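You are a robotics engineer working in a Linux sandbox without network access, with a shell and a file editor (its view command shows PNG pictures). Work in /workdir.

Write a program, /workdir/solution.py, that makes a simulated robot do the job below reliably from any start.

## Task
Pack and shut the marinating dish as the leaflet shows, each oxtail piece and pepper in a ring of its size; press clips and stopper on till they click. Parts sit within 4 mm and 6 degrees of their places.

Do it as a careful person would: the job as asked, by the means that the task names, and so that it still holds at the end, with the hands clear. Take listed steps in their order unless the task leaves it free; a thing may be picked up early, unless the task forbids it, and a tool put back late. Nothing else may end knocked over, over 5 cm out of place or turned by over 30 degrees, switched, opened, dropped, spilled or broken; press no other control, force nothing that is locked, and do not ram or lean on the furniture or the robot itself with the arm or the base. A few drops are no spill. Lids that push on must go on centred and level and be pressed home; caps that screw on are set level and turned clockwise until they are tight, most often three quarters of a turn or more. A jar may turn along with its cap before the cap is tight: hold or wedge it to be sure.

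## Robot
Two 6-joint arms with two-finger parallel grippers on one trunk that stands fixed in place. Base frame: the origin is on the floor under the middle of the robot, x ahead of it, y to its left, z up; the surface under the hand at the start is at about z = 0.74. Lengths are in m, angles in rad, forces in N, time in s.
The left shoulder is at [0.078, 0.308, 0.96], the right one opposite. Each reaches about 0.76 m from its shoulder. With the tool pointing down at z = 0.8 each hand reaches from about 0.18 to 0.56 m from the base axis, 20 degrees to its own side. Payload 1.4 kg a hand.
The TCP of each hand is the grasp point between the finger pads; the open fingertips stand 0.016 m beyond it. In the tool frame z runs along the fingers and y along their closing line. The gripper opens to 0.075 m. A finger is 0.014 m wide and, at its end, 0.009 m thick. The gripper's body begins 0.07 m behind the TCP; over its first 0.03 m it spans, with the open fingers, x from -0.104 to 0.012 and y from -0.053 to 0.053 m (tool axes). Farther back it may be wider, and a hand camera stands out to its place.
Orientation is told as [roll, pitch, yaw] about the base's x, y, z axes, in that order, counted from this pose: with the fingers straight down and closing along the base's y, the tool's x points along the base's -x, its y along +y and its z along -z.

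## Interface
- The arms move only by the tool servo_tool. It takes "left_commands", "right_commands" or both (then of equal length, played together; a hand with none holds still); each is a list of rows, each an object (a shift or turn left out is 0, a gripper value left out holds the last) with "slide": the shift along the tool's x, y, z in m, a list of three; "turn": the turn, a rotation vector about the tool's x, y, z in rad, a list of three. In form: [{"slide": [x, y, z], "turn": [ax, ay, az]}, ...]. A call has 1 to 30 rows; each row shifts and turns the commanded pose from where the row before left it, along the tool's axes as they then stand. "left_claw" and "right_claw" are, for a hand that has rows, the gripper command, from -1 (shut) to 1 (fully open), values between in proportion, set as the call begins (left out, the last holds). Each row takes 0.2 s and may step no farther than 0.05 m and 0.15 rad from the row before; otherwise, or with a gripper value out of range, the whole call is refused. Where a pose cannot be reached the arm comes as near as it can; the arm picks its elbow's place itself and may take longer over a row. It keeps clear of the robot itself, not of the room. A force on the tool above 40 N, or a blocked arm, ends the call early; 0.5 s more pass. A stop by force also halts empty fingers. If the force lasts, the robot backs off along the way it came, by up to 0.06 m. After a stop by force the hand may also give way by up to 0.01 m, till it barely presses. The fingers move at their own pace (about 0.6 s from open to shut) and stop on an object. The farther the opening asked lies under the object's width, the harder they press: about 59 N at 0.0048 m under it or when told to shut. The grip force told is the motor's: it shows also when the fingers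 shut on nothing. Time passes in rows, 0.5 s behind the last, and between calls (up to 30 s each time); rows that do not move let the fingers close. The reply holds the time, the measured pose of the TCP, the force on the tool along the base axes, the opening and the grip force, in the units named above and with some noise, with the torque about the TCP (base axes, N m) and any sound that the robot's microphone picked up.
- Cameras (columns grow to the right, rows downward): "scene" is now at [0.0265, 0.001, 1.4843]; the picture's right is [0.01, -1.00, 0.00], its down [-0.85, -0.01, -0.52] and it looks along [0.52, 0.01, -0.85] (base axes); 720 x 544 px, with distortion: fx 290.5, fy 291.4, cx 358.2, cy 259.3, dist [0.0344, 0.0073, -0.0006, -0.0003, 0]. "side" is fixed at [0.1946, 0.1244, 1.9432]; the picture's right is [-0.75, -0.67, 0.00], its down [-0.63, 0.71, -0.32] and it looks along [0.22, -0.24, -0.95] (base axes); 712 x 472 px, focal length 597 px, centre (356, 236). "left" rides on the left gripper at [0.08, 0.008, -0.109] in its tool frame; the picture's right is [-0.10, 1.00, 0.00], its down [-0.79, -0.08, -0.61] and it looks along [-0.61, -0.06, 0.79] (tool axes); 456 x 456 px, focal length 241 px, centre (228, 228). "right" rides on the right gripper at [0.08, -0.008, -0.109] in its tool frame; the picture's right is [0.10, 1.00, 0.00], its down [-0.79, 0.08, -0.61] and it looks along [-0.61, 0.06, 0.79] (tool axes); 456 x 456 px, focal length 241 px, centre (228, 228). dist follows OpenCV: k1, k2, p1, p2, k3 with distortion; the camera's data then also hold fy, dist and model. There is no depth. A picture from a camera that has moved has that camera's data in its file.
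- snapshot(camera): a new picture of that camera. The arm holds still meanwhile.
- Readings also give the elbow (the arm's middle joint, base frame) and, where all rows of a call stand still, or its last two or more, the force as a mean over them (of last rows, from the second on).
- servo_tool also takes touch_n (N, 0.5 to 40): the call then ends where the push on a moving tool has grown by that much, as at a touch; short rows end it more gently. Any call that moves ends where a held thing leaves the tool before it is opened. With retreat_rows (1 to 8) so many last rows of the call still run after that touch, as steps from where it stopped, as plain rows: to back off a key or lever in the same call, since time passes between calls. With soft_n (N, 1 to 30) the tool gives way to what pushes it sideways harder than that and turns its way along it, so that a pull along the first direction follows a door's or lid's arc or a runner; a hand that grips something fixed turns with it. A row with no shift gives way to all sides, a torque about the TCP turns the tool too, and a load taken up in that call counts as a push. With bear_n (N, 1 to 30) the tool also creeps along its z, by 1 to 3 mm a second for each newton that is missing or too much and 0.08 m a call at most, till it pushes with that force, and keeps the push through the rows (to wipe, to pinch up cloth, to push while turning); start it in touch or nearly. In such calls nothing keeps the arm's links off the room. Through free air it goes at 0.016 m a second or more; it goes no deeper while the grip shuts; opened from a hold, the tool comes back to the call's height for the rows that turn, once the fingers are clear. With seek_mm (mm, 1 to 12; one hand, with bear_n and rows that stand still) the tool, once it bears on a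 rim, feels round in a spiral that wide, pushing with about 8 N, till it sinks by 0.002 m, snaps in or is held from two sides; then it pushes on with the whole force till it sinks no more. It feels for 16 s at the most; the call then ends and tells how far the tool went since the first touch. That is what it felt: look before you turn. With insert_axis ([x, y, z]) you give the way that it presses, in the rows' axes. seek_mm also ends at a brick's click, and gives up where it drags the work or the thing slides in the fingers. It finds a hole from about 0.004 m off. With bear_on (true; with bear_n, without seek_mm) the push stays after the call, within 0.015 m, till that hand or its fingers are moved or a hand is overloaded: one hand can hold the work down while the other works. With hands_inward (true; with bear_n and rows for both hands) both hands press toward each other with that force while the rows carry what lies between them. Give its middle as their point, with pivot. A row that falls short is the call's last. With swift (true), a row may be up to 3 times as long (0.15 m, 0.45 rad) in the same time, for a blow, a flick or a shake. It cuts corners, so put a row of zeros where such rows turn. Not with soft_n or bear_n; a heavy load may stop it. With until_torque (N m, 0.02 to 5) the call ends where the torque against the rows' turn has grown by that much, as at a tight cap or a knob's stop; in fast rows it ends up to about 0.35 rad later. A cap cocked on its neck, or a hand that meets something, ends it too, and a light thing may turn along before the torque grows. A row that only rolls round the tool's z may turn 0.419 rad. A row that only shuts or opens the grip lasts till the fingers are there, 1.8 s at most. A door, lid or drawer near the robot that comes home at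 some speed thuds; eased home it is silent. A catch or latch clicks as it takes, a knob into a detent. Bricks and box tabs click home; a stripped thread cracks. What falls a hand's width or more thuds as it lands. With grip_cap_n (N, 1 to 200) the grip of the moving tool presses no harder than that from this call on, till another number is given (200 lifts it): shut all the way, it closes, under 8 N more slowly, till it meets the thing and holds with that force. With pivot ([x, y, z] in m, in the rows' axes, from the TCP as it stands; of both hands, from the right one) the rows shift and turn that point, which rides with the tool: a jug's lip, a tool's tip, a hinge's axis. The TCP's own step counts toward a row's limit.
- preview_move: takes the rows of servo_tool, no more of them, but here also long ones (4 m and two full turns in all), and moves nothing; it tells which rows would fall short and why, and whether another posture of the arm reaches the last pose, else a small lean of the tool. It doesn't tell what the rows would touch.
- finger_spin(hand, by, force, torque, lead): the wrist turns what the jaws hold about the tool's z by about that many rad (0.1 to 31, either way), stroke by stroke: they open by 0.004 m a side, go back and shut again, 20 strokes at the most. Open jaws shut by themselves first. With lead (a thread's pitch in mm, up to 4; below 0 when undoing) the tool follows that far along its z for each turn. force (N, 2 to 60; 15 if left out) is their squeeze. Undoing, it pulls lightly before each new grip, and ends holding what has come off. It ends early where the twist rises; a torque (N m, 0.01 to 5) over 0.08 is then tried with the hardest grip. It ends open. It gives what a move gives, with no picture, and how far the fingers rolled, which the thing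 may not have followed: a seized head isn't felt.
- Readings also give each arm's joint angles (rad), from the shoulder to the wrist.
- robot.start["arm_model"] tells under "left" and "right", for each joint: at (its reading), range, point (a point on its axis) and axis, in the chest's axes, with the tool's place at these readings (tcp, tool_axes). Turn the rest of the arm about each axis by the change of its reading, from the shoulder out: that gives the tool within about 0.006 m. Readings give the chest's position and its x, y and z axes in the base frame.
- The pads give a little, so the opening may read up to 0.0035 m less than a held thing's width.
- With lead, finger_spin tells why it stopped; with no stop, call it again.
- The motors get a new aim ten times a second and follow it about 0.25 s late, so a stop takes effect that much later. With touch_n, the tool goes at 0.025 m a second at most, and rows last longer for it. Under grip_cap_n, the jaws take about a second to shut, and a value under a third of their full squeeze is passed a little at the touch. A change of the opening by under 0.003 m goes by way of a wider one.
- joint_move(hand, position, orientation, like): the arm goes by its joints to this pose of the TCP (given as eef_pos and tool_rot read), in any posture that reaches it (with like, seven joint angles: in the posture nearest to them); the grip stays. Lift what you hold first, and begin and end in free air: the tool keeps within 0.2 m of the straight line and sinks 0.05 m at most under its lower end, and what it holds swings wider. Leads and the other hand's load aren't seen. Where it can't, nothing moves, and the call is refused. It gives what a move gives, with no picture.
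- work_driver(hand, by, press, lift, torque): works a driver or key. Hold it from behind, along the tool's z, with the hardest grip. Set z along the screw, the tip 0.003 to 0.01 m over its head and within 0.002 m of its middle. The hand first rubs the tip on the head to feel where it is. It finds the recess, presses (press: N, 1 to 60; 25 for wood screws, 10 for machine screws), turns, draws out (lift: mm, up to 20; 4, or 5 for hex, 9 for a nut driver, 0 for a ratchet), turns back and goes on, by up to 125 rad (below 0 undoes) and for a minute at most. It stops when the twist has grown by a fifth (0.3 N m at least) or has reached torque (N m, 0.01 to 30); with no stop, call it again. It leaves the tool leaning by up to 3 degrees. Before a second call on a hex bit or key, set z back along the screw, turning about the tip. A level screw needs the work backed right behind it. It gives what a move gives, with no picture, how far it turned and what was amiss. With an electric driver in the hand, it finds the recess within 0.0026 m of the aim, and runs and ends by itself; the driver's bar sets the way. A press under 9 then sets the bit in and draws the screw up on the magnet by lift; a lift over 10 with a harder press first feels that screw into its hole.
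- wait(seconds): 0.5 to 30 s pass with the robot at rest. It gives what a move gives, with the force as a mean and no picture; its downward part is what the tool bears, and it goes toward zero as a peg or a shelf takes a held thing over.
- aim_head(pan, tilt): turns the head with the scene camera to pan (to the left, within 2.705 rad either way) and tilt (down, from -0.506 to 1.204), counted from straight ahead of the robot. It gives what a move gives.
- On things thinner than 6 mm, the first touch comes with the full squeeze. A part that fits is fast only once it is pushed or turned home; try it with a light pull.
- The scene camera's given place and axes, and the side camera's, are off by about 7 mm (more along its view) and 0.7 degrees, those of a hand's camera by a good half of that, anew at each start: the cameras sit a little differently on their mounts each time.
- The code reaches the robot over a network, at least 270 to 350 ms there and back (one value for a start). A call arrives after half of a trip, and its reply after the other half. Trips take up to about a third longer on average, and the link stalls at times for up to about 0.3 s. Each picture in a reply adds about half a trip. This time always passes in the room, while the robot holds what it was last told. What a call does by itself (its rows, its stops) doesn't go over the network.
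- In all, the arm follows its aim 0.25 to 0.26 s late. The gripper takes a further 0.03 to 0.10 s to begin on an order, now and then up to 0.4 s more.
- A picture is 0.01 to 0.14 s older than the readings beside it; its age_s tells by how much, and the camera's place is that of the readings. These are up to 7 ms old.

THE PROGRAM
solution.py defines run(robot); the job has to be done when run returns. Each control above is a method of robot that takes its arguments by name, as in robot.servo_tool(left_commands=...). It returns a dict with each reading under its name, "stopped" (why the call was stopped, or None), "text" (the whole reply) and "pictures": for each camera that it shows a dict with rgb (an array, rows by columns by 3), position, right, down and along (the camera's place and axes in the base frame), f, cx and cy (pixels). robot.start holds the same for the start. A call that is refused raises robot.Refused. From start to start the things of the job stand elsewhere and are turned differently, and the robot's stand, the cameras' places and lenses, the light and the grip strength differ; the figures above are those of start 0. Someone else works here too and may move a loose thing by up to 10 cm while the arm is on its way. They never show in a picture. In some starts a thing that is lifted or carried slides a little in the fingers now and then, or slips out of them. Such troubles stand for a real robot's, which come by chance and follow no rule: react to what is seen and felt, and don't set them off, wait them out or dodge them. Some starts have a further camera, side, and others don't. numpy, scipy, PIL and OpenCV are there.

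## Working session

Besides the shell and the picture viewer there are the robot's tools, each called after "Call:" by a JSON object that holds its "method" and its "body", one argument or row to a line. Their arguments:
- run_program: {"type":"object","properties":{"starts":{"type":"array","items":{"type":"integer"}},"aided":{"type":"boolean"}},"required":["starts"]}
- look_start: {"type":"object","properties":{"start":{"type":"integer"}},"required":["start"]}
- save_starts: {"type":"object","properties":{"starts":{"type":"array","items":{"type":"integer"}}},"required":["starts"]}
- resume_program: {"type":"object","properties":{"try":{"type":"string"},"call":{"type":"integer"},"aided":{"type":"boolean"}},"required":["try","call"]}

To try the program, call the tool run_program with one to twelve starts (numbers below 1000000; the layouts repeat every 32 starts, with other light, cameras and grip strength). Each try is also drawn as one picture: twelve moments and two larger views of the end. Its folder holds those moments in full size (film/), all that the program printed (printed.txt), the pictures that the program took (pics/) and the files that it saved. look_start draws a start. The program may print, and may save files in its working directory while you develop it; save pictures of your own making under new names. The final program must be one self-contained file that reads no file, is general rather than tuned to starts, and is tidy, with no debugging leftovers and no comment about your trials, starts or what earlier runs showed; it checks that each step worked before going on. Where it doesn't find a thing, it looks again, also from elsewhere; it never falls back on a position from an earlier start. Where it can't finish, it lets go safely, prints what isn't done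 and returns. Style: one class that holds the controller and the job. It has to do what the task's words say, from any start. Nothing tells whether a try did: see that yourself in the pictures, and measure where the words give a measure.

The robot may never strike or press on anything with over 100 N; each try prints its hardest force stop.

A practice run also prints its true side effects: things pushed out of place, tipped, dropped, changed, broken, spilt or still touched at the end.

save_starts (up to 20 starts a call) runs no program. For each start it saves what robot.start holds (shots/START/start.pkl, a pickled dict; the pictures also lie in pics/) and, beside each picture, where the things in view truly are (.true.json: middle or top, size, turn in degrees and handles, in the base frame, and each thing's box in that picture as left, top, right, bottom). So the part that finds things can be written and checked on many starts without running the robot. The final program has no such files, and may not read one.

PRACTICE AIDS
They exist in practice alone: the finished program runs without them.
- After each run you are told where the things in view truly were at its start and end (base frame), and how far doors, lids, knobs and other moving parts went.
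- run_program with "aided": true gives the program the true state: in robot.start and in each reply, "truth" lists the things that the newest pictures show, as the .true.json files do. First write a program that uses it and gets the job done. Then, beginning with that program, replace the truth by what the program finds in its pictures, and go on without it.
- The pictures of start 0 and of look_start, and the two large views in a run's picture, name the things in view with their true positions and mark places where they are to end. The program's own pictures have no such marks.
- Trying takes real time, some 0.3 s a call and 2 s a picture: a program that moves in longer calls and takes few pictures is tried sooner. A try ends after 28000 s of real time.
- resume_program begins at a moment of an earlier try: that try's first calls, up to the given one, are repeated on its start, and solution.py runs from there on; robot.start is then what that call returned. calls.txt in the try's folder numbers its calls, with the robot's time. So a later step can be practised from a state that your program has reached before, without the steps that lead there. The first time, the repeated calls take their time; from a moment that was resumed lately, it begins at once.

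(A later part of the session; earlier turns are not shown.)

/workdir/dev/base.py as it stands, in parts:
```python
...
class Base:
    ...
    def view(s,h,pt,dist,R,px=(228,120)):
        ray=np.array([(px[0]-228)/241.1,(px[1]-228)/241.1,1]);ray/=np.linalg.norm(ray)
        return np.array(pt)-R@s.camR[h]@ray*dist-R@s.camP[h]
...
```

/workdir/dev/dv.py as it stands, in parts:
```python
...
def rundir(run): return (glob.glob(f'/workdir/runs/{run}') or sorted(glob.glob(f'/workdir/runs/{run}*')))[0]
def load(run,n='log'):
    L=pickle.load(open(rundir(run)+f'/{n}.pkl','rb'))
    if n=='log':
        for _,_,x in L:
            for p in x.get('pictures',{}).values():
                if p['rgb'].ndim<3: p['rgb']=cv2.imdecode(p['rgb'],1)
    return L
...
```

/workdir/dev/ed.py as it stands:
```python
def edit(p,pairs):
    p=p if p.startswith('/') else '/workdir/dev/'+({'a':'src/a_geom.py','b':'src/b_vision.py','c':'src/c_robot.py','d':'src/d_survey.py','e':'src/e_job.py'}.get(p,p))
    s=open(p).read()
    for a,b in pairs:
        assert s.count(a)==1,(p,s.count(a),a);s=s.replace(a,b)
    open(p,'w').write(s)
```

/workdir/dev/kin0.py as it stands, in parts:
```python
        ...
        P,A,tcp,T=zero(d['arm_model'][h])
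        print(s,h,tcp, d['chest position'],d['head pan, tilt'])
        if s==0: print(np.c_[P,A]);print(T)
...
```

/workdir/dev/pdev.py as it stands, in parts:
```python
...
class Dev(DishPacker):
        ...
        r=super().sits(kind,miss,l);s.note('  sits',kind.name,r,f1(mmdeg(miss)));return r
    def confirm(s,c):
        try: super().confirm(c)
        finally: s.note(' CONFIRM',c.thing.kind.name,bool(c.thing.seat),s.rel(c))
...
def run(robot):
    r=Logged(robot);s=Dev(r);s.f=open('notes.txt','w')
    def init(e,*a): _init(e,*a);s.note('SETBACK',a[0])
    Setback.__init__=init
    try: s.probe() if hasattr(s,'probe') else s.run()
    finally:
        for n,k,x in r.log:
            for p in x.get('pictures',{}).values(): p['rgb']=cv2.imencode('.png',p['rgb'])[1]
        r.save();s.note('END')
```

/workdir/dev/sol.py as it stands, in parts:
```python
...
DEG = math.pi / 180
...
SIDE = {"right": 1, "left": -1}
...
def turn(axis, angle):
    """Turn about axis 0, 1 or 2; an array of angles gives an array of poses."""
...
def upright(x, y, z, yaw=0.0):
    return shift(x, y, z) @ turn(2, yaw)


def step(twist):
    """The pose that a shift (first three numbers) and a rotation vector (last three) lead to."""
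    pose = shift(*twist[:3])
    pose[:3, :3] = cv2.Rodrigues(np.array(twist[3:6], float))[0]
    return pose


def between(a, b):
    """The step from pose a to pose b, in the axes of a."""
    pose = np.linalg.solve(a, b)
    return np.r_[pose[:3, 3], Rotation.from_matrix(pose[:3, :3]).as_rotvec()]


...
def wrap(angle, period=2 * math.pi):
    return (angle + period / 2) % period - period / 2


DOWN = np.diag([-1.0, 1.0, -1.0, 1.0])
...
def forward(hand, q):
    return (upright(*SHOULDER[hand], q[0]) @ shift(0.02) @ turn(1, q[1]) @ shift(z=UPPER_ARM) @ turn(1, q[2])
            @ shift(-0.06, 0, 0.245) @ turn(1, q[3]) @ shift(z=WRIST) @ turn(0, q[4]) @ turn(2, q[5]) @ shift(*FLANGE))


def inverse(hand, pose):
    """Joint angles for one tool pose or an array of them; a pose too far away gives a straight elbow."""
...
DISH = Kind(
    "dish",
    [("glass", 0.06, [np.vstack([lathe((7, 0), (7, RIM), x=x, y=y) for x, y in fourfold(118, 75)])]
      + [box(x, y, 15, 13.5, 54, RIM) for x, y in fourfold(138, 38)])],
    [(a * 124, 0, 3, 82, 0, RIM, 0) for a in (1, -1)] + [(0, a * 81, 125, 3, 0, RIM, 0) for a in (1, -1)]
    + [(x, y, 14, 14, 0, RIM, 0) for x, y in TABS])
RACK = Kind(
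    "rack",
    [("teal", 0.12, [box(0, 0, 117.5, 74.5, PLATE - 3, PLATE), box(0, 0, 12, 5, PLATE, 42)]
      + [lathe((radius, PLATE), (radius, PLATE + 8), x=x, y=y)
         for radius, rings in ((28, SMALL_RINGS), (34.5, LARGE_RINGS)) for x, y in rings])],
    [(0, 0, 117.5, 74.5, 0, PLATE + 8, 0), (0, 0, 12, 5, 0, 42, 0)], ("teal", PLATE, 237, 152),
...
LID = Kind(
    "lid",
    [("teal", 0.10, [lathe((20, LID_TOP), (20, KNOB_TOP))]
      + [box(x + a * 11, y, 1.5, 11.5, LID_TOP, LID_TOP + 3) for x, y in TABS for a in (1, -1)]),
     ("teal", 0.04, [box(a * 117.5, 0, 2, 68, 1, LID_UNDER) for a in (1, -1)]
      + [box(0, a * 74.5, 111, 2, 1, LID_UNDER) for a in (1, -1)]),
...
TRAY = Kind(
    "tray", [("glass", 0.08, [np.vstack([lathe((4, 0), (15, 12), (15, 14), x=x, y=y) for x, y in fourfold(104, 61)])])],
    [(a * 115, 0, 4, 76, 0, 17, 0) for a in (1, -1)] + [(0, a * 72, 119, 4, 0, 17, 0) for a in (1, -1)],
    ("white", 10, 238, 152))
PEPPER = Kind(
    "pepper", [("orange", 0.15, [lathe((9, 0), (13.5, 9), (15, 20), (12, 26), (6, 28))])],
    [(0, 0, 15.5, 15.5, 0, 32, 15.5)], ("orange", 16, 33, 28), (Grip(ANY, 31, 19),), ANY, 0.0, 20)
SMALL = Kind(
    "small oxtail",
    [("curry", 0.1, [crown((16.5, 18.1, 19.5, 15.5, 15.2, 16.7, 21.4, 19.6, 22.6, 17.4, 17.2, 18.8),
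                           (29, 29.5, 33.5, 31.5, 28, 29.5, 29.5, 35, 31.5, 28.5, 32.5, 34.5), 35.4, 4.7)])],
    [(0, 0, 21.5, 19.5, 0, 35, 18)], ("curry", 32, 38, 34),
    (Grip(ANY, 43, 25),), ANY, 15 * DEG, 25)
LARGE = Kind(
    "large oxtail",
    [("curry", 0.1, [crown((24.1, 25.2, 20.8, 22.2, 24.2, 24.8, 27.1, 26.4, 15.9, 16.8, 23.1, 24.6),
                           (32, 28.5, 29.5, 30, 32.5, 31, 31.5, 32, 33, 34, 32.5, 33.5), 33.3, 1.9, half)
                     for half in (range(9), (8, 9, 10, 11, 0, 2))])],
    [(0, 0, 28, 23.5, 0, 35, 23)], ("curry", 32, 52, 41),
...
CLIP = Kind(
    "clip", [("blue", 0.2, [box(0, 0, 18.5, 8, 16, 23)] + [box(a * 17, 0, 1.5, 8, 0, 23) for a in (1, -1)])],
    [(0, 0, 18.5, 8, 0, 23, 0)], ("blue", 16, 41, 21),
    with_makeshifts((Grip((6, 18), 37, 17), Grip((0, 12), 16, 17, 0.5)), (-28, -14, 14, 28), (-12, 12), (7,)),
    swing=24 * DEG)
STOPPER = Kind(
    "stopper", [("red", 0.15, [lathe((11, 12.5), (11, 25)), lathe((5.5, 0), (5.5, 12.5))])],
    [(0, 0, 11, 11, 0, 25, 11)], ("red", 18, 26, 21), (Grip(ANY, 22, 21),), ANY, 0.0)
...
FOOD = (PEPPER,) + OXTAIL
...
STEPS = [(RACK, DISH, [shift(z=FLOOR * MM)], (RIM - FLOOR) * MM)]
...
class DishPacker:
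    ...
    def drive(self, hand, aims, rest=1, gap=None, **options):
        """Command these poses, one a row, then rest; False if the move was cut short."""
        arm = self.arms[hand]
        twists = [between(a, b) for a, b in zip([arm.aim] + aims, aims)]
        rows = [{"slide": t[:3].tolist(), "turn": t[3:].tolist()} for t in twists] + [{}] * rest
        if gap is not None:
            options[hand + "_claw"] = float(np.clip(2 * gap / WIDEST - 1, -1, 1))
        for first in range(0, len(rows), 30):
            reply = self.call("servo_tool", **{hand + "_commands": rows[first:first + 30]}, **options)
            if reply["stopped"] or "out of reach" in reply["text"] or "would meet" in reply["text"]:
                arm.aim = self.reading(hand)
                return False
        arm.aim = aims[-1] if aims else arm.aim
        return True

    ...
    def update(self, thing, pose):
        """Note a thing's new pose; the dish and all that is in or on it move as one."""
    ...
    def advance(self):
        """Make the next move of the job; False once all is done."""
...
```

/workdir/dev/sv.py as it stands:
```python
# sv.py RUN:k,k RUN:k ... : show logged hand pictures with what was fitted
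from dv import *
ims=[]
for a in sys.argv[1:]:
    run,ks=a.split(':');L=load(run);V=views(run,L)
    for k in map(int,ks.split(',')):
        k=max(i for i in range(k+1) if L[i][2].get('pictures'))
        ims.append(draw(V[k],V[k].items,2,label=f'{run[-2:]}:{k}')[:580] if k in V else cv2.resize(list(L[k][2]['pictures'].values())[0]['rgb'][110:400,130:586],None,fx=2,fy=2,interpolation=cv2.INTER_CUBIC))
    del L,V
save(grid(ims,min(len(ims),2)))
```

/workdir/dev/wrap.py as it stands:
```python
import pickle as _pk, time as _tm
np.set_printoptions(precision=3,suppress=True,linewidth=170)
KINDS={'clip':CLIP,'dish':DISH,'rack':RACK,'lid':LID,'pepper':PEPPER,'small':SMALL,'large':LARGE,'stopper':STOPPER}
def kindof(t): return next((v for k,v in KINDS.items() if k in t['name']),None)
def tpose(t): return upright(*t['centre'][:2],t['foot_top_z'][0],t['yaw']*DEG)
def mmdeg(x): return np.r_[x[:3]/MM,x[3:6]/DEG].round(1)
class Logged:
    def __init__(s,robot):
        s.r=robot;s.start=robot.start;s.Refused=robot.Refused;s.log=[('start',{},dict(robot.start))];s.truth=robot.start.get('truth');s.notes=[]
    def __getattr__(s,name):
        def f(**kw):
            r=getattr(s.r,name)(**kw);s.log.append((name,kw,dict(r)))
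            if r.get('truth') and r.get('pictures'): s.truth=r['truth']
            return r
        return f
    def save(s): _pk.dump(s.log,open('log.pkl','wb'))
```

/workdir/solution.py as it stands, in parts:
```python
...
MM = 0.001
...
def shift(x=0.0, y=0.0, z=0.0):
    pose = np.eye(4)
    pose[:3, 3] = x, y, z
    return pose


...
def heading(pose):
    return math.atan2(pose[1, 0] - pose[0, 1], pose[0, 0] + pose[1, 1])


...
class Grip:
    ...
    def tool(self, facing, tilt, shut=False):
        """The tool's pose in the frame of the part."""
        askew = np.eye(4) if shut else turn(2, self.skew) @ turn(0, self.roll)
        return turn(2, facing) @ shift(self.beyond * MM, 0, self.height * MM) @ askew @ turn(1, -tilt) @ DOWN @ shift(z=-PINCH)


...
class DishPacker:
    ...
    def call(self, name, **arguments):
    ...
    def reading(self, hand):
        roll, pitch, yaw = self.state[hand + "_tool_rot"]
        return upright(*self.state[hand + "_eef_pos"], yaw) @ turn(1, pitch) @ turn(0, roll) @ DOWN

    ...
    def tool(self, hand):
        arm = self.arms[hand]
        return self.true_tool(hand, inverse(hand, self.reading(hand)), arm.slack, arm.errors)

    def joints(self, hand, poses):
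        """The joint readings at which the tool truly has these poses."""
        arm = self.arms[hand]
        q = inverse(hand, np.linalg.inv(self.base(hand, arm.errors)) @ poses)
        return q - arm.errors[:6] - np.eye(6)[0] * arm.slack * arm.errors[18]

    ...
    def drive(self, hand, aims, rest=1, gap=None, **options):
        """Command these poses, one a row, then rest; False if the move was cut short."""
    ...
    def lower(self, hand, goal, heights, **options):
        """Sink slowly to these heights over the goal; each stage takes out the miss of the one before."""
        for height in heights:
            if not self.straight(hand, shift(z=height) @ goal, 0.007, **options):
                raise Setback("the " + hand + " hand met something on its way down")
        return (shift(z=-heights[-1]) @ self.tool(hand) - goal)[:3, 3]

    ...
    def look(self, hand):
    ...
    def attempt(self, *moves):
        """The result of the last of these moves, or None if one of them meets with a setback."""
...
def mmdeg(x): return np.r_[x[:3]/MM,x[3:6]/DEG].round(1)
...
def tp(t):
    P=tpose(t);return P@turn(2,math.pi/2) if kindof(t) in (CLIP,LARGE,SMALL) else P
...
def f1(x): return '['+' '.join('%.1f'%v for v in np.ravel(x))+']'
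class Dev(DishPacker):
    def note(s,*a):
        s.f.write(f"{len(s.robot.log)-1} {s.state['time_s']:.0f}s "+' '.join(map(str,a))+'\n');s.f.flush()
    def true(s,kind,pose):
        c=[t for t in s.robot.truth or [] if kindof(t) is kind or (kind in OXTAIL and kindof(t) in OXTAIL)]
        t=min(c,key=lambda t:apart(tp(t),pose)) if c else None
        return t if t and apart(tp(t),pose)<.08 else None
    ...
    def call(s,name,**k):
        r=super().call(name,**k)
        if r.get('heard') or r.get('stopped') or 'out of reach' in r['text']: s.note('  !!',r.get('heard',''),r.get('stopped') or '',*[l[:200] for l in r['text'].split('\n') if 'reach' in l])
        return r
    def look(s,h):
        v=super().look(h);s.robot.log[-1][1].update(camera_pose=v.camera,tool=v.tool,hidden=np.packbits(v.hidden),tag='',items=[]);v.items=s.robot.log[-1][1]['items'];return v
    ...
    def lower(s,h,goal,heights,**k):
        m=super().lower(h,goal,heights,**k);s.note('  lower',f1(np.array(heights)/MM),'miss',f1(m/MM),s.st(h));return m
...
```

```bash
cd /workdir/dev; python sv.py 020_start11:143,150,153,166; python - <<'E'
from dv import *
L=load('020_start11')
for k in (160,161,162,163,194,195):
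    n,kw,r=L[k];print(k,n,{a:(b if 'commands' not in a else len(b)) for a,b in kw.items()});print('   ',r['text'][:700].replace('\n',' | '))
E
```

```text
160 servo_tool {'right_commands': 6}
    time_s: 388.3 | left_eef_pos: [0.016, 0.6043, 0.9457] | left_tool_rot: [-0.007, -0.037, 1.646] | left_contact_force: [-0.4, -0.4, 0.0] | left_torque: [0.0, 0.03, 0.03] | left_finger_gap: 0.075 | left_finger_force: 0.0 | left_joint angles: [-1.71, 0.276, 0.0, 1.641, 1.189, 1.56, -0.065] | left_elbow: [0.0466, 0.391, 1.2161] | right_eef_pos: [0.3996, 0.0249, 0.8311] | right_tool_rot: [0.038, -0.539, 1.546] | right_contact_force: [0.1, 0.7, 0.5] | right_torque: [-0.01, 0.01, 0.01] | right_finger_gap: 0.0359 | right_finger_force: 51.4 | right_joint angles: [0.677, 0.681, 0.0, 1.534, 0.588, 1.141, -0.805] | right_elbow: [0.2048, -0.1846, 1.1644] | right joints allow a turn about the tool's z of: [2.967, -1.222] | chest position: [-
161 servo_tool {'right_commands': 6, 'bear_n': 25, 'insert_axis': [0.5334992867139726, 0.0004195364896223489, 0.8458004108918467], 'seek_mm': 4}
    time_s: 406.3 | left_eef_pos: [0.016, 0.6043, 0.9457] | left_tool_rot: [-0.007, -0.037, 1.646] | left_contact_force: [-0.6, 0.5, 0.9] | left_mean force: [-0.01, -0.06, 0.0] | left_torque: [0.02, 0.05, 0.02] | left_finger_gap: 0.075 | left_finger_force: 0.1 | left_joint angles: [-1.71, 0.276, 0.0, 1.641, 1.189, 1.562, -0.065] | left_elbow: [0.0466, 0.391, 1.2161] | right_eef_pos: [0.4018, 0.0241, 0.8265] | right_tool_rot: [-0.066, -0.667, 1.623] | right_contact_force: [1.1, 1.2, 10.6] | right_mean force: [-0.18, -1.04, 8.81] | right_torque: [-0.03, 0.17, -0.03] | right_finger_gap: 0.0359 | right_finger_force: 51.1 | right_joint angles: [0.653, 0.602, 0.0, 1.74, 0.325, 1.079, -0.827] | right_elbow: [0.1941, -0.1991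, 1.1776] | righ
162 servo_tool {'right_commands': 6, 'bear_n': 2, 'insert_axis': [0.5334992867139726, 0.0004195364896223489, 0.8458004108918467]}
    time_s: 408.3 | left_eef_pos: [0.016, 0.6043, 0.9457] | left_tool_rot: [-0.007, -0.037, 1.646] | left_contact_force: [-0.1, 0.4, 0.7] | left_mean force: [-0.02, -0.1, -0.06] | left_torque: [0.0, -0.01, 0.02] | left_finger_gap: 0.075 | left_finger_force: 0.2 | left_joint angles: [-1.71, 0.276, 0.0, 1.641, 1.189, 1.562, -0.065] | left_elbow: [0.0466, 0.391, 1.2161] | right_eef_pos: [0.4009, 0.0245, 0.8265] | right_tool_rot: [-0.065, -0.665, 1.627] | right_contact_force: [-2.1, -0.3, 6.8] | right_mean force: [0.02, 0.67, 6.6] | right_torque: [0.07, 0.07, -0.05] | right_finger_gap: 0.0359 | right_finger_force: 51.3 | right_joint angles: [0.654, 0.602, 0.0, 1.738, 0.33, 1.08, -0.829] | right_elbow: [0.1951, -0.197, 1.1768] | right jo
163 servo_tool {'right_commands': 5}
    time_s: 410.1 | left_eef_pos: [0.016, 0.6043, 0.9457] | left_tool_rot: [-0.007, -0.037, 1.646] | left_contact_force: [-0.3, -0.3, -0.8] | left_torque: [0.0, -0.02, 0.02] | left_finger_gap: 0.075 | left_finger_force: 0.0 | left_joint angles: [-1.71, 0.276, 0.0, 1.641, 1.189, 1.562, -0.065] | left_elbow: [0.0466, 0.391, 1.2161] | right_eef_pos: [0.3905, 0.0095, 0.8289] | right_tool_rot: [0.08, -0.447, 1.529] | right_contact_force: [-0.1, -0.2, -0.9] | right_torque: [0.11, -0.03, 0.04] | right_finger_gap: 0.0359 | right_finger_force: 51.0 | right_joint angles: [0.681, 0.693, 0.0, 1.499, 0.705, 1.185, -0.82] | right_elbow: [0.2095, -0.181, 1.1636] | right joints allow a turn about the tool's z of: [2.967, -1.222] | chest position:
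194 servo_tool {'right_commands': 6, 'bear_n': 25, 'insert_axis': [0.5400058178817848, -0.01344549147054344, 0.8415538814674556], 'seek_mm': 4}
    time_s: 507.7 | left_eef_pos: [0.0156, 0.6042, 0.9456] | left_tool_rot: [-0.007, -0.035, 1.644] | left_contact_force: [-1.5, -1.0, -0.5] | left_mean force: [-0.02, -0.02, 0.01] | left_torque: [0.02, 0.05, 0.01] | left_finger_gap: 0.075 | left_finger_force: 0.0 | left_joint angles: [-1.71, 0.276, 0.0, 1.641, 1.189, 1.562, -0.066] | left_elbow: [0.0466, 0.391, 1.2161] | right_eef_pos: [0.3968, 0.0224, 0.8102] | right_tool_rot: [0.019, -0.707, 1.627] | right_contact_force: [0.0, 3.1, 11.0] | right_mean force: [-1.14, -0.3, 9.36] | right_torque: [-0.03, 0.22, -0.25] | right_finger_gap: 0.0359 | right_finger_force: 50.8 | right_joint angles: [0.625, 0.66, 0.0, 1.719, 0.349, 0.979, -0.881] | right_elbow: [0.2058, -0.1926, 1.1719] | ri
195 servo_tool {'right_commands': 6, 'bear_n': 2, 'insert_axis': [0.5400058178817848, -0.01344549147054344, 0.8415538814674556]}
    time_s: 509.7 | left_eef_pos: [0.0156, 0.6042, 0.9456] | left_tool_rot: [-0.007, -0.035, 1.644] | left_contact_force: [-0.1, 0.1, 0.0] | left_mean force: [-0.23, 0.06, 0.23] | left_torque: [0.0, -0.04, 0.02] | left_finger_gap: 0.075 | left_finger_force: 0.0 | left_joint angles: [-1.71, 0.276, 0.0, 1.641, 1.189, 1.562, -0.066] | left_elbow: [0.0466, 0.391, 1.2161] | right_eef_pos: [0.3965, 0.0217, 0.8104] | right_tool_rot: [0.017, -0.705, 1.63] | right_contact_force: [-1.3, 3.9, 7.6] | right_mean force: [-0.21, 4.83, 6.44] | right_torque: [0.14, 0.09, -0.27] | right_finger_gap: 0.0359 | right_finger_force: 50.6 | right_joint angles: [0.625, 0.658, 0.0, 1.719, 0.354, 0.981, -0.887] | right_elbow: [0.2058, -0.1926, 1.1719] | right 
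```

View /workdir/dev/img/m.png

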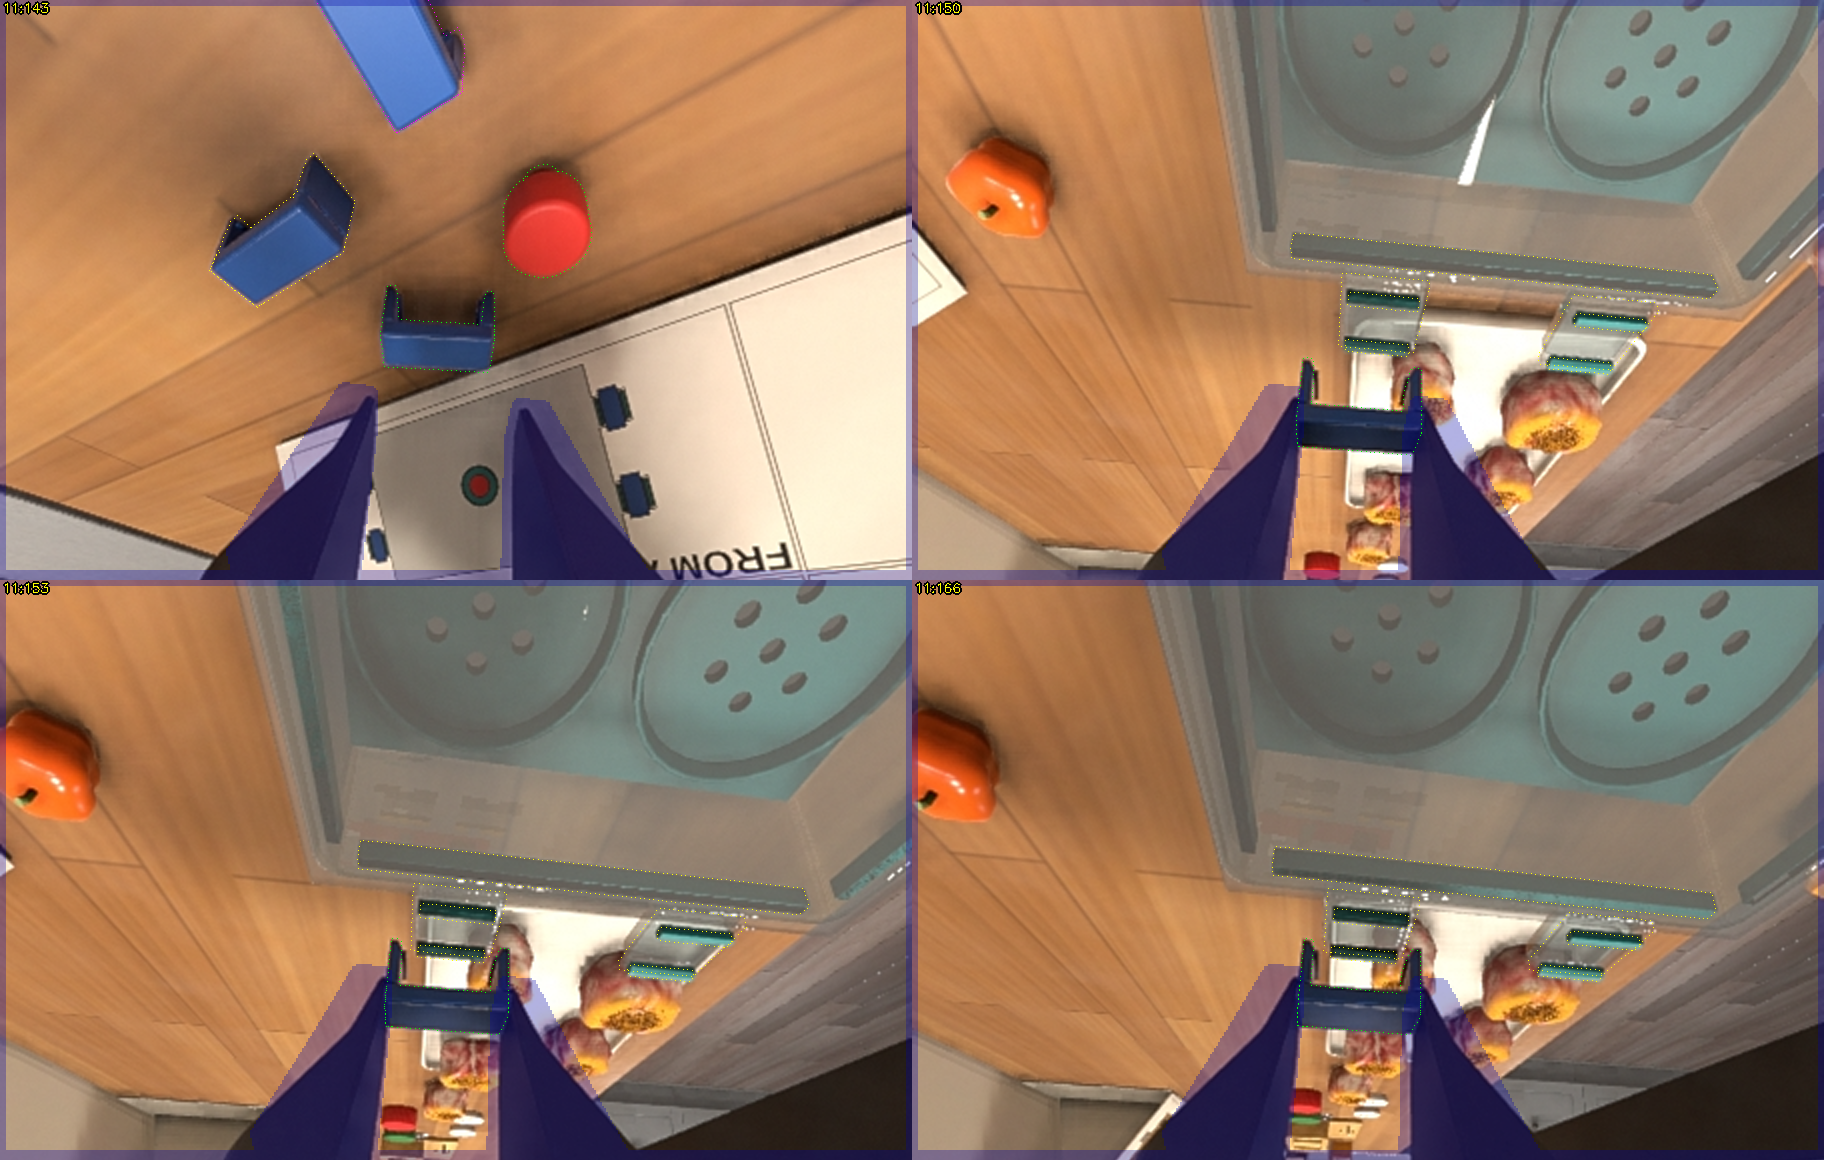

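```bash
cd /workdir/runs; ls -d * | tr '\n' ' '; grep -l -i snap */calls.txt */printed.txt */notes.txt 2>/dev/null; cd ../dev; python - <<'E'
from dv import *
import os
for d in sorted(glob.glob('/workdir/runs/01[0-9]*')):
    if not os.path.exists(d+'/log.pkl') or os.path.getsize(d+'/log.pkl')>200e6: continue
    try: L=pickle.load(open(d+'/log.pkl','rb'))
    except Exception as e: print(d,e);continue
    for k,x in enumerate(L):
        n,kw,r=x[:3]
        if r.get('heard'): print(d[-12:],k,r['heard'],{a:(b if 'commands' not in a else len(b)) for a,b in kw.items()},[ (r.get(h+'_contact_force'),r.get(h+'_tool_rot')) for h in ('left','right') if h+'_commands' in kw])
E
```

```text
002_start1 005_start0 006_start21 007_start12 007_start4 007_start44 008_start2 009_start6 010_start21 011_start21 012_start21 013_start11 013_start12 013_start21 014_start11 014_start21 015_start32 015_start35 015_start39 015_start40 015_start42 015_start47 015_start48 015_start49 015_start56 015_start62 016_start0 017_start16 017_start21 018_start16 018_start21 019_start11 019_start20 019_start9 020_start11 020_start16 020_start19 020_start21 005_start0/calls.txt
006_start21/calls.txt
007_start12/calls.txt
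007_start4/calls.txt
007_start44/calls.txt
008_start2/calls.txt
009_start6/calls.txt
010_start21/calls.txt
013_start11/calls.txt
013_start12/calls.txt
013_start21/calls.txt
014_start11/calls.txt
014_start21/calls.txt
015_start32/calls.txt
015_start35/calls.txt
015_start39/calls.txt
015_start40/calls.txt
015_start42/calls.txt
015_start47/calls.txt
015_start48/calls.txt
015_start49/calls.txt
015_start56/calls.txt
015_start62/calls.txt
017_start16/calls.txt
017_start21/calls.txt
018_start16/calls.txt
018_start21/calls.txt
019_start11/calls.txt
019_start20/calls.txt
019_start9/calls.txt
020_start11/calls.txt
020_start16/calls.txt
020_start19/calls.txt
020_start21/calls.txt
005_start0/printed.txt
/013_start11 78 snap {'right_commands': 6} [([0.1, 0.6, 3.7], [0.028, 0.021, 2.069])]
/013_start12 66 snap {'right_commands': 6} [([0.0, -0.4, 1.5], [-0.019, -0.035, 1.272])]
```

```bash
cd /workdir/dev; python - <<'E'
from dv import *
L=load('020_start11')
for k in (137,136,161,168,181,194):
    n,kw,r=L[k];print(k,r['text'].split('head pan')[-1][:900].replace('\n',' | '))
E
```

```text
137 , tilt: [-0.119, 1.002]
136 , tilt: [-0.119, 1.002]
161 , tilt: [-0.119, 1.002]
168 , tilt: [-0.119, 1.002]
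181 , tilt: [-0.119, 1.002]
194 , tilt: [-0.119, 1.002]
```

```bash
cd /workdir/dev; python - <<'E'
from dv import *
L=load('020_start11')
for k in (136,161,194):
    n,kw,r=L[k];print(k,[l for l in r['text'].split('\n') if not l.startswith(('left','right','chest','head','time'))], list(r.keys()))
for run,K in (('013_start11',78),('013_start12',66),('013_start21',None),('014_start11',None),('014_start21',None)):
    L=pickle.load(open(rundir(run)+'/log.pkl','rb'))
    print(run,len(L))
    for k,x in enumerate(L):
        n,kw,r=x[:3]
        if K and K-9<=k<=K+2 and n!='snapshot': print(k,r.get('heard'),{a:(b if 'commands' not in a else len(b)) for a,b in kw.items()},r['right_eef_pos'],r['right_contact_force'],r['right_tool_rot'],r['right_finger_gap'])
E
grep -i snap ../runs/005_start0/printed.txt | head -3 | cut -c1-300; cat p5.py | head -60
```

```text
136 ['the right tool went since the first touch: [-0.0007, 0.0005, -0.002]'] ['stopped', 'text', 'time_s', 'left_eef_pos', 'left_tool_rot', 'left_contact_force', 'left_mean force', 'left_torque', 'left_finger_gap', 'left_finger_force', 'left_joint angles', 'left_elbow', 'right_eef_pos', 'right_tool_rot', 'right_contact_force', 'right_mean force', 'right_torque', 'right_finger_gap', 'right_finger_force', 'right_joint angles', 'right_elbow', "right joints allow a turn about the tool's z of", 'the right tool went since the first touch', 'chest position', 'chest axes', 'head pan, tilt', 'truth', 'pictures']
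161 ['the right tool went since the first touch: [0.0005, 0.0001, 0.0011]'] ['stopped', 'text', 'time_s', 'left_eef_pos', 'left_tool_rot', 'left_contact_force', 'left_mean force', 'left_torque', 'left_finger_gap', 'left_finger_force', 'left_joint angles', 'left_elbow', 'right_eef_pos', 'right_tool_rot', 'right_contact_force', 'right_mean force', 'right_torque', 'right_finger_gap', 'right_finger_force', 'right_joint angles', 'right_elbow', "right joints allow a turn about the tool's z of", 'the right tool went since the first touch', 'chest position', 'chest axes', 'head pan, tilt', 'truth', 'pictures']
194 ['the right tool went since the first touch: [0.0002, 0.0041, -0.0033]'] ['stopped', 'text', 'time_s', 'left_eef_pos', 'left_tool_rot', 'left_contact_force', 'left_mean force', 'left_torque', 'left_finger_gap', 'left_finger_force', 'left_joint angles', 'left_elbow', 'right_eef_pos', 'right_tool_rot', 'right_contact_force', 'right_mean force', 'right_torque', 'right_finger_gap', 'right_finger_force', 'right_joint angles', 'right_elbow', "right joints allow a turn about the tool's z of", 'the right tool went since the first touch', 'chest position', 'chest axes', 'head pan, tilt', 'truth', 'pictures']
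013_start11 91
69 None {'right_commands': 6} [0.5453, -0.1475, 0.7691] [-1.9, 0.6, 0.4] [-0.042, -0.009, -1.506] 0.0378
70 None {'right_commands': 3, 'grip_cap_n': 200.0, 'right_claw': -1.0} [0.5453, -0.1475, 0.7691] [0.4, 0.3, 0.3] [-0.042, -0.009, -1.506] 0.0187
71 None {'right_commands': 6} [0.5434, -0.148, 0.8113] [-0.2, 0.6, -1.3] [-0.054, -0.01, -1.506] 0.0187
72 None {'right_commands': 30} [0.3703, -0.1088, 0.8865] [1.1, 0.7, 0.0] [0.031, 0.03, 1.827] 0.02
73 None {'right_commands': 4} [0.3585, -0.1087, 0.888] [2.1, 1.6, 0.8] [0.033, 0.021, 2.069] 0.02
75 None {'right_commands': 6} [0.3597, -0.1096, 0.8773] [-0.6, -0.8, 1.1] [0.021, 0.019, 2.066] 0.02
76 None {'right_commands': 6} [0.358, -0.1108, 0.8596] [2.7, 2.7, 1.1] [0.031, 0.021, 2.067] 0.02
78 snap {'right_commands': 6} [0.3592, -0.1088, 0.8484] [0.1, 0.6, 3.7] [0.028, 0.021, 2.069] 0.02
80 None {'right_commands': 5, 'bear_n': 5} [0.3591, -0.1086, 0.8483] [0.3, 0.1, 5.2] [0.026, 0.021, 2.069] 0.0199
013_start12 144
57 None {'right_commands': 9} [0.4482, -0.1708, 0.7852] [-2.5, -1.2, 1.0] [-0.033, -0.026, 1.721] 0.0377
58 None {'right_commands': 6} [0.4491, -0.1707, 0.7731] [-0.2, 0.3, 1.0] [-0.035, -0.026, 1.721] 0.0377
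59 None {'right_commands': 3, 'grip_cap_n': 200.0, 'right_claw': -1.0} [0.4489, -0.1709, 0.7728] [-0.3, 0.0, 1.3] [-0.035, -0.028, 1.719] 0.0186
60 None {'right_commands': 6} [0.4465, -0.1726, 0.8146] [-0.3, -0.4, 0.2] [-0.019, -0.024, 1.717] 0.0186
61 None {'right_commands': 11} [0.3044, -0.2466, 0.8908] [0.3, 1.1, 0.1] [-0.019, -0.031, 1.276] 0.0186
63 None {'right_commands': 6} [0.305, -0.2469, 0.8765] [-1.0, 1.4, 1.0] [-0.028, -0.038, 1.267] 0.0186
64 None {'right_commands': 6} [0.3041, -0.2479, 0.8626] [-3.1, -0.6, 0.2] [-0.026, -0.037, 1.267] 0.0186
66 snap {'right_commands': 6} [0.3044, -0.2476, 0.8481] [0.0, -0.4, 1.5] [-0.019, -0.035, 1.272] 0.0186
68 None {'right_commands': 5, 'bear_n': 5} [0.3046, -0.2478, 0.8478] [-0.5, 0.2, 5.6] [-0.019, -0.033, 1.273] 0.0186
013_start21 93
014_start11 128
014_start21 113
snap 1.3802149295806885 ['right'] taken dict_keys(['stopped', 'text', 'taken', 'truth', 'pictures'])
snap 1.250223159790039 ['right'] taken dict_keys(['stopped', 'text', 'taken', 'truth', 'pictures'])
snap 1.6230809688568115 ['right'] taken dict_keys(['stopped', 'text', 'taken', 'truth', 'pictures'])
class Probe(DishPacker):
    def look(s,h):
        v=super().look(h);s.robot.log[-1][1].update(camera_pose=v.camera,tool=v.tool,hidden=np.packbits(v.hidden),tag=getattr(s,'tag',''));return v
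    def n(s): return len(s.robot.log)-1
    def true(s,th):
        c=[t for t in s.robot.truth if kindof(t) is th.kind]
        return min(c,key=lambda t:np.hypot(*(np.array(t['centre'][:2])-th.pose[:2,3]))) if c else None
    def say(s,h,*a):
        st=s.state;snd=[l for l in st['text'].split('\n') if 'ound' in l or 'click' in l or 'thud' in l]
        lag=(s.arms[h].aim[:3,3]-s.reading(h)[:3,3])/MM
        print(s.n(),*a,'gap %.1f'%(s.gap(h)/MM),'F',st[h+'_contact_force'],'lag',lag.round(1),st['stopped'] or '',*snd)
    def rel(s,th,site):
        t=s.true(th);e=between(site,tpose(t));e[5]=wrap(e[5],math.pi);return f"{mmdeg(e)[[0,1,2,5]]} tilt {t['tilt']}"
    def relook(s,h,th,tag):
        s.tag=tag;v=s.look(h);k=th.kind
        if k in(SMALL,LARGE): return v,None
        g,_=search(k,v,th.pose,0.015,np.array([-8,-4,0,4,8])*DEG if len(k.turns)==2 else [0],0.003)
        return v,fit(k,v,g,[.01,.01,.002,.005,.005,.2 if len(k.turns)==2 else 1e-4])
    def touch(s,h,tag,G,gap,top,bottom):
        G=G.copy();G[2,3]=top
        if not np.isfinite(s.strain(h,G)): print(tag,'unreachable');return
        s.straight(h,G,0.03,keep_lag=False,gap=gap);s.straight(h,shift(z=-.01)@G);G[2,3]=bottom;z=None
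        for i in range(4):
            ok=s.straight(h,G,0.004,touch_n=4);T=s.tool(h);z=T[2,3]
            if ok: break
            s.drive(h,[shift(z=-.005*k)@s.arms[h].aim for k in (1,2,3)],2);T2=s.tool(h)
            if z-T2[2,3]<.007: break
        print(tag,'z %.1f %.1f'%((z-0.8)/MM,(s.tool(h)[2,3]-.8)/MM),((s.tool(h)-G)[:2,3]/MM).round(1),i,ok,s.state[h+'_contact_force'][2])
        T=s.tool(h);T[2,3]=top;s.straight(h,T,0.03,keep_lag=False)
def run(robot):
    r=Logged(robot);s=Probe(r);t0=_tm.time()
    try:
        s.park('left');s.park('right');s.call('aim_head',pan=-0.12,tilt=1.0);r.snapshot(camera='scene')
        s.things=[Thing(kindof(t),tpose(t)) for t in r.truth if kindof(t)]
        D=s.one(DISH);x0=D.pose[0,3]+0.25;h='right'
        s.leaflets=[Block(shift(x0,D.pose[1,3],TABLE)@turn(1,31*DEG)@shift(0.05,0,0.15),np.array([0.05,0.21,0.15]))]
        s.use(h)
        def P():
            r.snapshot(camera='scene');t=s.true(D)
            if t: D.pose=tpose(t)
            return D.pose@turn(2,math.pi/2)@shift(0,-.02)
        s.travel(h,P()@shift(.05,0,.13)@DOWN,0)
        if D.pose[0,3]<.31:
            for d in (8,11,14,20,28,34,38,42,46,50,55,62): s.touch(h,f'fin {d}',P()@shift(.078-d*MM)@DOWN,.03,.845,.768)
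            for d in (7,9,12): s.touch(h,f'back {d}',P()@shift(-.078+d*MM)@DOWN,.03,.85,.768)
        else:
            for d in (9,11,13,16,19,22,26,30): s.touch(h,f'side {d}',P()@shift(.078-.015-d*MM)@turn(2,math.pi/2)@DOWN,.03,.845,.768)
            for d in (24,30,36,42,48,54): s.touch(h,f'diag {d}',P()@shift(.078-d*MM)@turn(2,math.pi/4)@DOWN,.03,.845,.768)
    finally:
        r.save()
```

```bash
cd /workdir/dev; cat >> wrap.py <<'E'
import io as _io, base64 as _b64, os as _os
def _globals():
    ks=[DISH,RACK,LID,TRAY,PEPPER,SMALL,LARGE,CLIP,STOPPER];G={k.name:k for k in ks}
    for i,st in enumerate(_STEPS0):
        for j,o in enumerate(st[2]): G[f'seat{i}_{j}']=o
    for c in (Thing,Site,Arm,Block): G[c.__name__]=c
    return G
_STEPS0=list(STEPS)
def dump_state(s):
    ids={id(v):k for k,v in _globals().items()}
    def enc(o,memo):
        if id(o) in ids: return ('G',ids[id(o)])
        if isinstance(o,(Thing,Site,Arm,Block)):
            if id(o) in memo: return ('R',memo[id(o)])
            memo[id(o)]=n=len(memo);return ('O',type(o).__name__,n,{k:enc(v,memo) for k,v in vars(o).items()})
        if isinstance(o,(list,tuple)): return ('L' if isinstance(o,list) else 'T',[enc(v,memo) for v in o])
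        if isinstance(o,dict): return ('D',{k:enc(v,memo) for k,v in o.items()})
        return ('A',o.tolist()) if isinstance(o,np.ndarray) else ('V',o.item() if isinstance(o,np.generic) else o)
    return _pk.dumps(enc({k:v for k,v in vars(s).items() if k not in ('robot','state','f')},{}))
def load_state(s,b):
    G=_globals();memo={}
    def dec(o):
        t=o[0]
        if t=='G': return G[o[1]]
        if t=='R': return memo[o[1]]
        if t=='O':
            x=memo[o[2]]=object.__new__(G[o[1]]);vars(x).update({k:dec(v) for k,v in o[3].items()});return x
        if t in 'LT': return (list if t=='L' else tuple)(dec(v) for v in o[1])
        if t=='D': return {k:dec(v) for k,v in o[1].items()}
        return np.array(o[1]) if t=='A' else o[1]
    vars(s).update(dec(_pk.loads(b)))
RESUME=None
E
python - <<'E'
from ed import edit
edit('pdev.py',[("    def confirm(s,c):","""    def advance(s):
        _os.makedirs('states',exist_ok=True);open(f'states/{len(s.robot.log)-1}.pkl','wb').write(dump_state(s));return super().advance()
    def confirm(s,c):"""),
("    r=Logged(robot);s=Dev(r);s.f=open('notes.txt','w')\n","""    r=Logged(robot)
    if RESUME:
        r.start=dict(r.start,pictures={h:dict(position=[0,0,0],right=[1,0,0],down=[0,1,0],along=[0,0,1]) for h in SIDE});r.log+=[('pad',{},{})]*RESUME[0]
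        for k,v in RESUME[2].items(): r.start.setdefault(k,v)
    s=Dev(r);s.f=open('notes.txt','w')
    if RESUME: load_state(s,_b64.b64decode(RESUME[1]))
""")])
E
cat > build.py <<'E'
# build.py [final | extra.py ...] [RUN:call]
import glob,sys,base64,pickle
src=''.join(open(f).read() for f in sorted(glob.glob('/workdir/dev/src/[a-e]_*.py')))
open('/workdir/dev/sol.py','w').write(src)
A=sys.argv[1:]
if A==['final']: open('/workdir/solution.py','w').write(src)
elif A:
    out=src+'\n\n'+open('/workdir/dev/wrap.py').read()+open('/workdir/dev/pdev.py').read()
    for a in A:
        if ':' in a:
            run,k=a.split(':');d=glob.glob('/workdir/runs/'+run+'*')[0];L=pickle.load(open(d+'/log.pkl','rb'))
            st={}
            for x in L[:int(k)+1]: st.update({n:v for n,v in x[2].items() if n.startswith(('left_','right_','time_s'))})
            out+=f"\nRESUME=({k},{base64.b64encode(open(f'{d}/states/{k}.pkl','rb').read())!r},{st!r})\n"
        elif a not in('pdev.py','dev'): out+='\n'+open('/workdir/dev/'+a).read()
    open('/workdir/solution.py','w').write(out)
E
cat > nofood.py <<'E'
STEPS[1:4]=[]
_ins=DishPacker.inspect
Dev.inspect=lambda s,k: True if k is FOOD else _ins(s,k)
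PATIENCE=5
E
python build.py nofood.py
cat > replay.py <<'E'
# replay.py RUN upto : feeds a logged run to /workdir/solution.py and writes its states
import sys,os,pickle,glob,cv2,importlib.util
d=glob.glob('/workdir/runs/'+sys.argv[1]+'*')[0];L=pickle.load(open(d+'/log.pkl','rb'));N=int(sys.argv[2])
class Done(BaseException): pass
def dec(x):
    x=dict(x)
    if 'pictures' in x: x['pictures']={k:dict(p,rgb=cv2.imdecode(p['rgb'],1)) for k,p in x['pictures'].items()}
    return x
class R:
    start=dec(L[0][2]);k=0
    class Refused(Exception): pass
    def __getattr__(s,n):
        def f(**kw):
            s.k+=1
            if s.k>N: raise Done
            assert L[s.k][0]==n,(s.k,n,L[s.k][0]);return dec(L[s.k][2])
        return f
sp=importlib.util.spec_from_file_location('solution','/workdir/solution.py');m=importlib.util.module_from_spec(sp);sys.modules['solution']=m;sp.loader.exec_module(m)
os.makedirs('/tmp/rp',exist_ok=True);os.chdir('/tmp/rp');os.system('rm -rf states')
try: m.run(R())
except Done: pass
os.system(f'cp -r states {d}/');print(os.listdir('states'))
E
time python replay.py 020_start11 142 | tail -3; tail -4 /tmp/rp/notes.txt | cut -c1-150; sed -n '140,145p' ../runs/020_start11/calls.txt | cut -c1-120
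```

```text
Setback: the dish is not where it was seen
Setback: the dish is not where it was seen
['120.pkl', '4.pkl', '106.pkl', '76.pkl', '141.pkl', '92.pkl', '47.pkl']
141 352s   sits lid True [-0.1 1.4 -1.3 0.9 0.6 -0.2]
141 352s  CONFIRM lid True TRUE[-1.0 0.0 1.0 0.0] tilt 0
141 352s PLAN clip [584.0 -186.1 740.0] right seat [405.2 46.1 788.7] cost 4.4 w37 face 270 tilt 23 spin 180   cpu 1.7
142 358s END
140 352.1 s servo_tool
141 352.4 s snapshot
142 358.2 s servo_tool
143 358.5 s snapshot
144 360.4 s servo_tool
145 362.4 s servo_tool
real	0m39.681s
user	0m38.284s
sys	0m2.193s
```

```bash
cd /workdir/dev; cat > k1.py <<'E'
from dv import *
def rd(r,h):
    ro,pi,ya=r[h+'_tool_rot'];return upright(*r[h+'_eef_pos'],ya)@turn(1,pi)@turn(0,ro)@DOWN
def jac(h,q):
    T=forward(h,q);R=T[:3,:3];J=np.array([between(T,forward(h,q+1e-5*e)) for e in np.eye(6)]).T/1e-5
    return np.vstack([R@J[:3],R@J[3:]])
rows=[]
for run in ('020_start11','020_start16','020_start19','020_start21','019_start9','019_start20'):
    L=pickle.load(open(rundir(run)+'/log.pkl','rb'));R=[]
    for h in SIDE:
        aim=rd(L[0][2],h)
        for n,kw,r in L[1:]:
            if h+'_commands' not in kw: continue
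            if 'bear_n' in kw or r['stopped'] or 'out of reach' in r['text'] or 'would meet' in r['text']: break
            for row in kw[h+'_commands']: aim=aim@step(np.r_[row.get('slide',[0,0,0]),row.get('turn',[0,0,0])])
            if kw[h+'_commands'][-1]: continue
            q=inverse(h,rd(r,h));tau=jac(h,q).T@np.r_[r[h+'_contact_force'],r[h+'_torque']]
            g=jac(h,q)[2]
            R.append(np.r_[inverse(h,aim)-q,tau,g,h=='left'])
    R=np.array(R);out=[]
    for j in range(6):
        A=np.c_[R[:,6+j],R[:,12+j],R[:,18],1-R[:,18]];c=np.linalg.lstsq(A,R[:,j],rcond=None)[0]
        B=np.c_[R[:,j],R[:,12+j],R[:,18],1-R[:,18]];c2=np.linalg.lstsq(B,R[:,6+j],rcond=None)[0]
        out.append(f'{1/c[0]:.0f}/{c2[0]:.0f} lag {R[:,j].mean()/DEG:.2f}+-{R[:,j].std()/DEG:.2f}')
    print(run,len(R),' | '.join(out))
E
python k1.py
```

```text
020_start11 82 -1323/-7 lag 0.12+-0.18 | -119/-26 lag 0.01+-0.58 | -161/-26 lag -0.35+-0.61 | 238/8 lag 0.23+-0.58 | -103/-6 lag 0.03+-0.31 | -97/-3 lag 0.10+-0.25
020_start16 85 -158/-46 lag 0.08+-0.19 | -130/-26 lag -0.17+-0.50 | -1053/-4 lag -0.07+-0.52 | -110/-6 lag -0.22+-1.03 | -50/-5 lag -0.07+-0.36 | -20/-7 lag -0.05+-0.45
020_start19 21 -402/-21 lag -0.06+-0.17 | -181/-16 lag 0.17+-0.53 | -119/-13 lag -0.22+-0.71 | 434/5 lag -0.04+-0.44 | -202/-2 lag -0.17+-0.33 | -34/-4 lag -0.00+-0.28
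020_start21 41 -762/-10 lag -0.04+-0.18 | -175/-44 lag -0.01+-0.40 | -465/-14 lag 0.21+-0.49 | 1756/2 lag -0.31+-0.50 | -107/-5 lag -0.03+-0.25 | -85/-6 lag -0.08+-0.18
019_start9 37 -267/-13 lag -0.04+-0.19 | 148/11 lag 0.02+-0.39 | -230/-17 lag 0.02+-0.42 | 228/10 lag 0.06+-0.36 | 66/7 lag 0.02+-0.28 | -33/-5 lag -0.14+-0.26
019_start20 37 -3536/-4 lag -0.01+-0.15 | 244/7 lag 0.12+-0.38 | -299/-24 lag 0.03+-0.36 | 1853/3 lag -0.09+-0.32 | 207/3 lag 0.02+-0.27 | -43/-4 lag 0.05+-0.27
```

```bash
cd /workdir/dev; cat > p10.py <<'E'
KP=np.array([80,80,80,10,10,10.])
def jac(h,q):
    T=forward(h,q);R=T[:3,:3];J=np.array([between(T,forward(h,q+1e-5*e)) for e in np.eye(6)]).T/1e-5
    return np.vstack([R@J[:3],R@J[3:]])
OFFS=[(0,0),(0,0),(2.5,0),(0,2.5),(0,0),(0,0)]
def miss(s,c):
    s.look(c.hand);t=s.true(CLIP,s.tool(c.hand)@s.arms[c.hand].in_hand);h=s.true(LID,c.site.host.pose)
    H=tp(h);H=H@turn(2,math.pi*round(wrap(heading(c.site.host.pose)-heading(H))/math.pi));S=H@c.site.offset@turn(2,c.spin)
    return S,np.linalg.solve(S,tp(t)),t['tilt']
def check_hold(s,h,view): s.arms[h].holds.pose=view.tool@s.arms[h].in_hand
def click(s,c,goal):
    h=c.hand;arm=s.arms[h];off=OFFS.pop(0);s.heard=''
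    for z in (.026,.022,.019):
        s.lower(h,goal,(z+.004,z));S,P,tilt=miss(s,c)
        d=S[:3,:3]@(np.r_[off[0]*MM,off[1]*MM,0]-P[:3,3]);goal=shift(*d)@s.tool(h)
        s.note('   true',f1(P[:3,3]/MM),'yaw %.0f'%(wrap(heading(P),math.pi)/DEG),tilt)
    s.lower(h,goal,(.017,));q0=inverse(h,s.reading(h));lag=inverse(h,arm.aim)-q0
    for z,F in ((.013,0),(.009,0),(.005,0),(0,0),(0,3),(0,6),(0,10),(0,15),(0,20),(0,25),(0,30)):
        q=s.joints(h,shift(z=z)@goal);J=jac(h,q);qc=q+lag+J[2]*-F/KP
        q1=inverse(h,arm.aim);ok=s.drive(h,[forward(h,q1+(qc-q1)*k/3) for k in (1,2,3)],2)
        qr=inverse(h,s.reading(h));S,P,tilt=miss(s,c);W=np.r_[s.state[h+'_mean force'],s.state[h+'_torque']]
        s.note('  push',z/MM,F,'true',f1(P[:3,3]/MM),tilt,'F',f1(W[:3]),'off',f1(mmdeg(between(goal,s.tool(h)))[3:]),f1((s.tool(h)-goal)[:3,3]/MM),'dq',f1((qc-qr-lag)/DEG),'tau',np.round(-jac(h,qr).T@W,2),s.heard)
        if s.heard or not ok: break
    q1=inverse(h,arm.aim);qc=inverse(h,s.reading(h))+lag;s.drive(h,[forward(h,q1+(qc-q1)*k/4) for k in (1,2,3,4)],2)
    s.note('  eased',s.st(h))
Dev.check_hold=check_hold;Dev.click=click
def probe(s):
    for i in range(5): s.attempt(s.advance) or s.attempt(s.let_go,s.survey)
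    h='right';t=s.state['time_s'];a=s.reading(h)
    s.call('joint_move',hand=h,position=list(s.state[h+'_eef_pos']),orientation=list(s.state[h+'_tool_rot']),like=list(s.state[h+'_joint angles']))
    s.note('joint_move',s.state['time_s']-t,f1(mmdeg(between(a,s.reading(h)))),s.state['text'][-200:])
Dev.probe=probe
E
python build.py nofood.py p10.py 020_start11:141; ls -la ../solution.py
```

```text
-rw-r--r-- 1 agent agent 110163 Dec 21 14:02 ../solution.py
```

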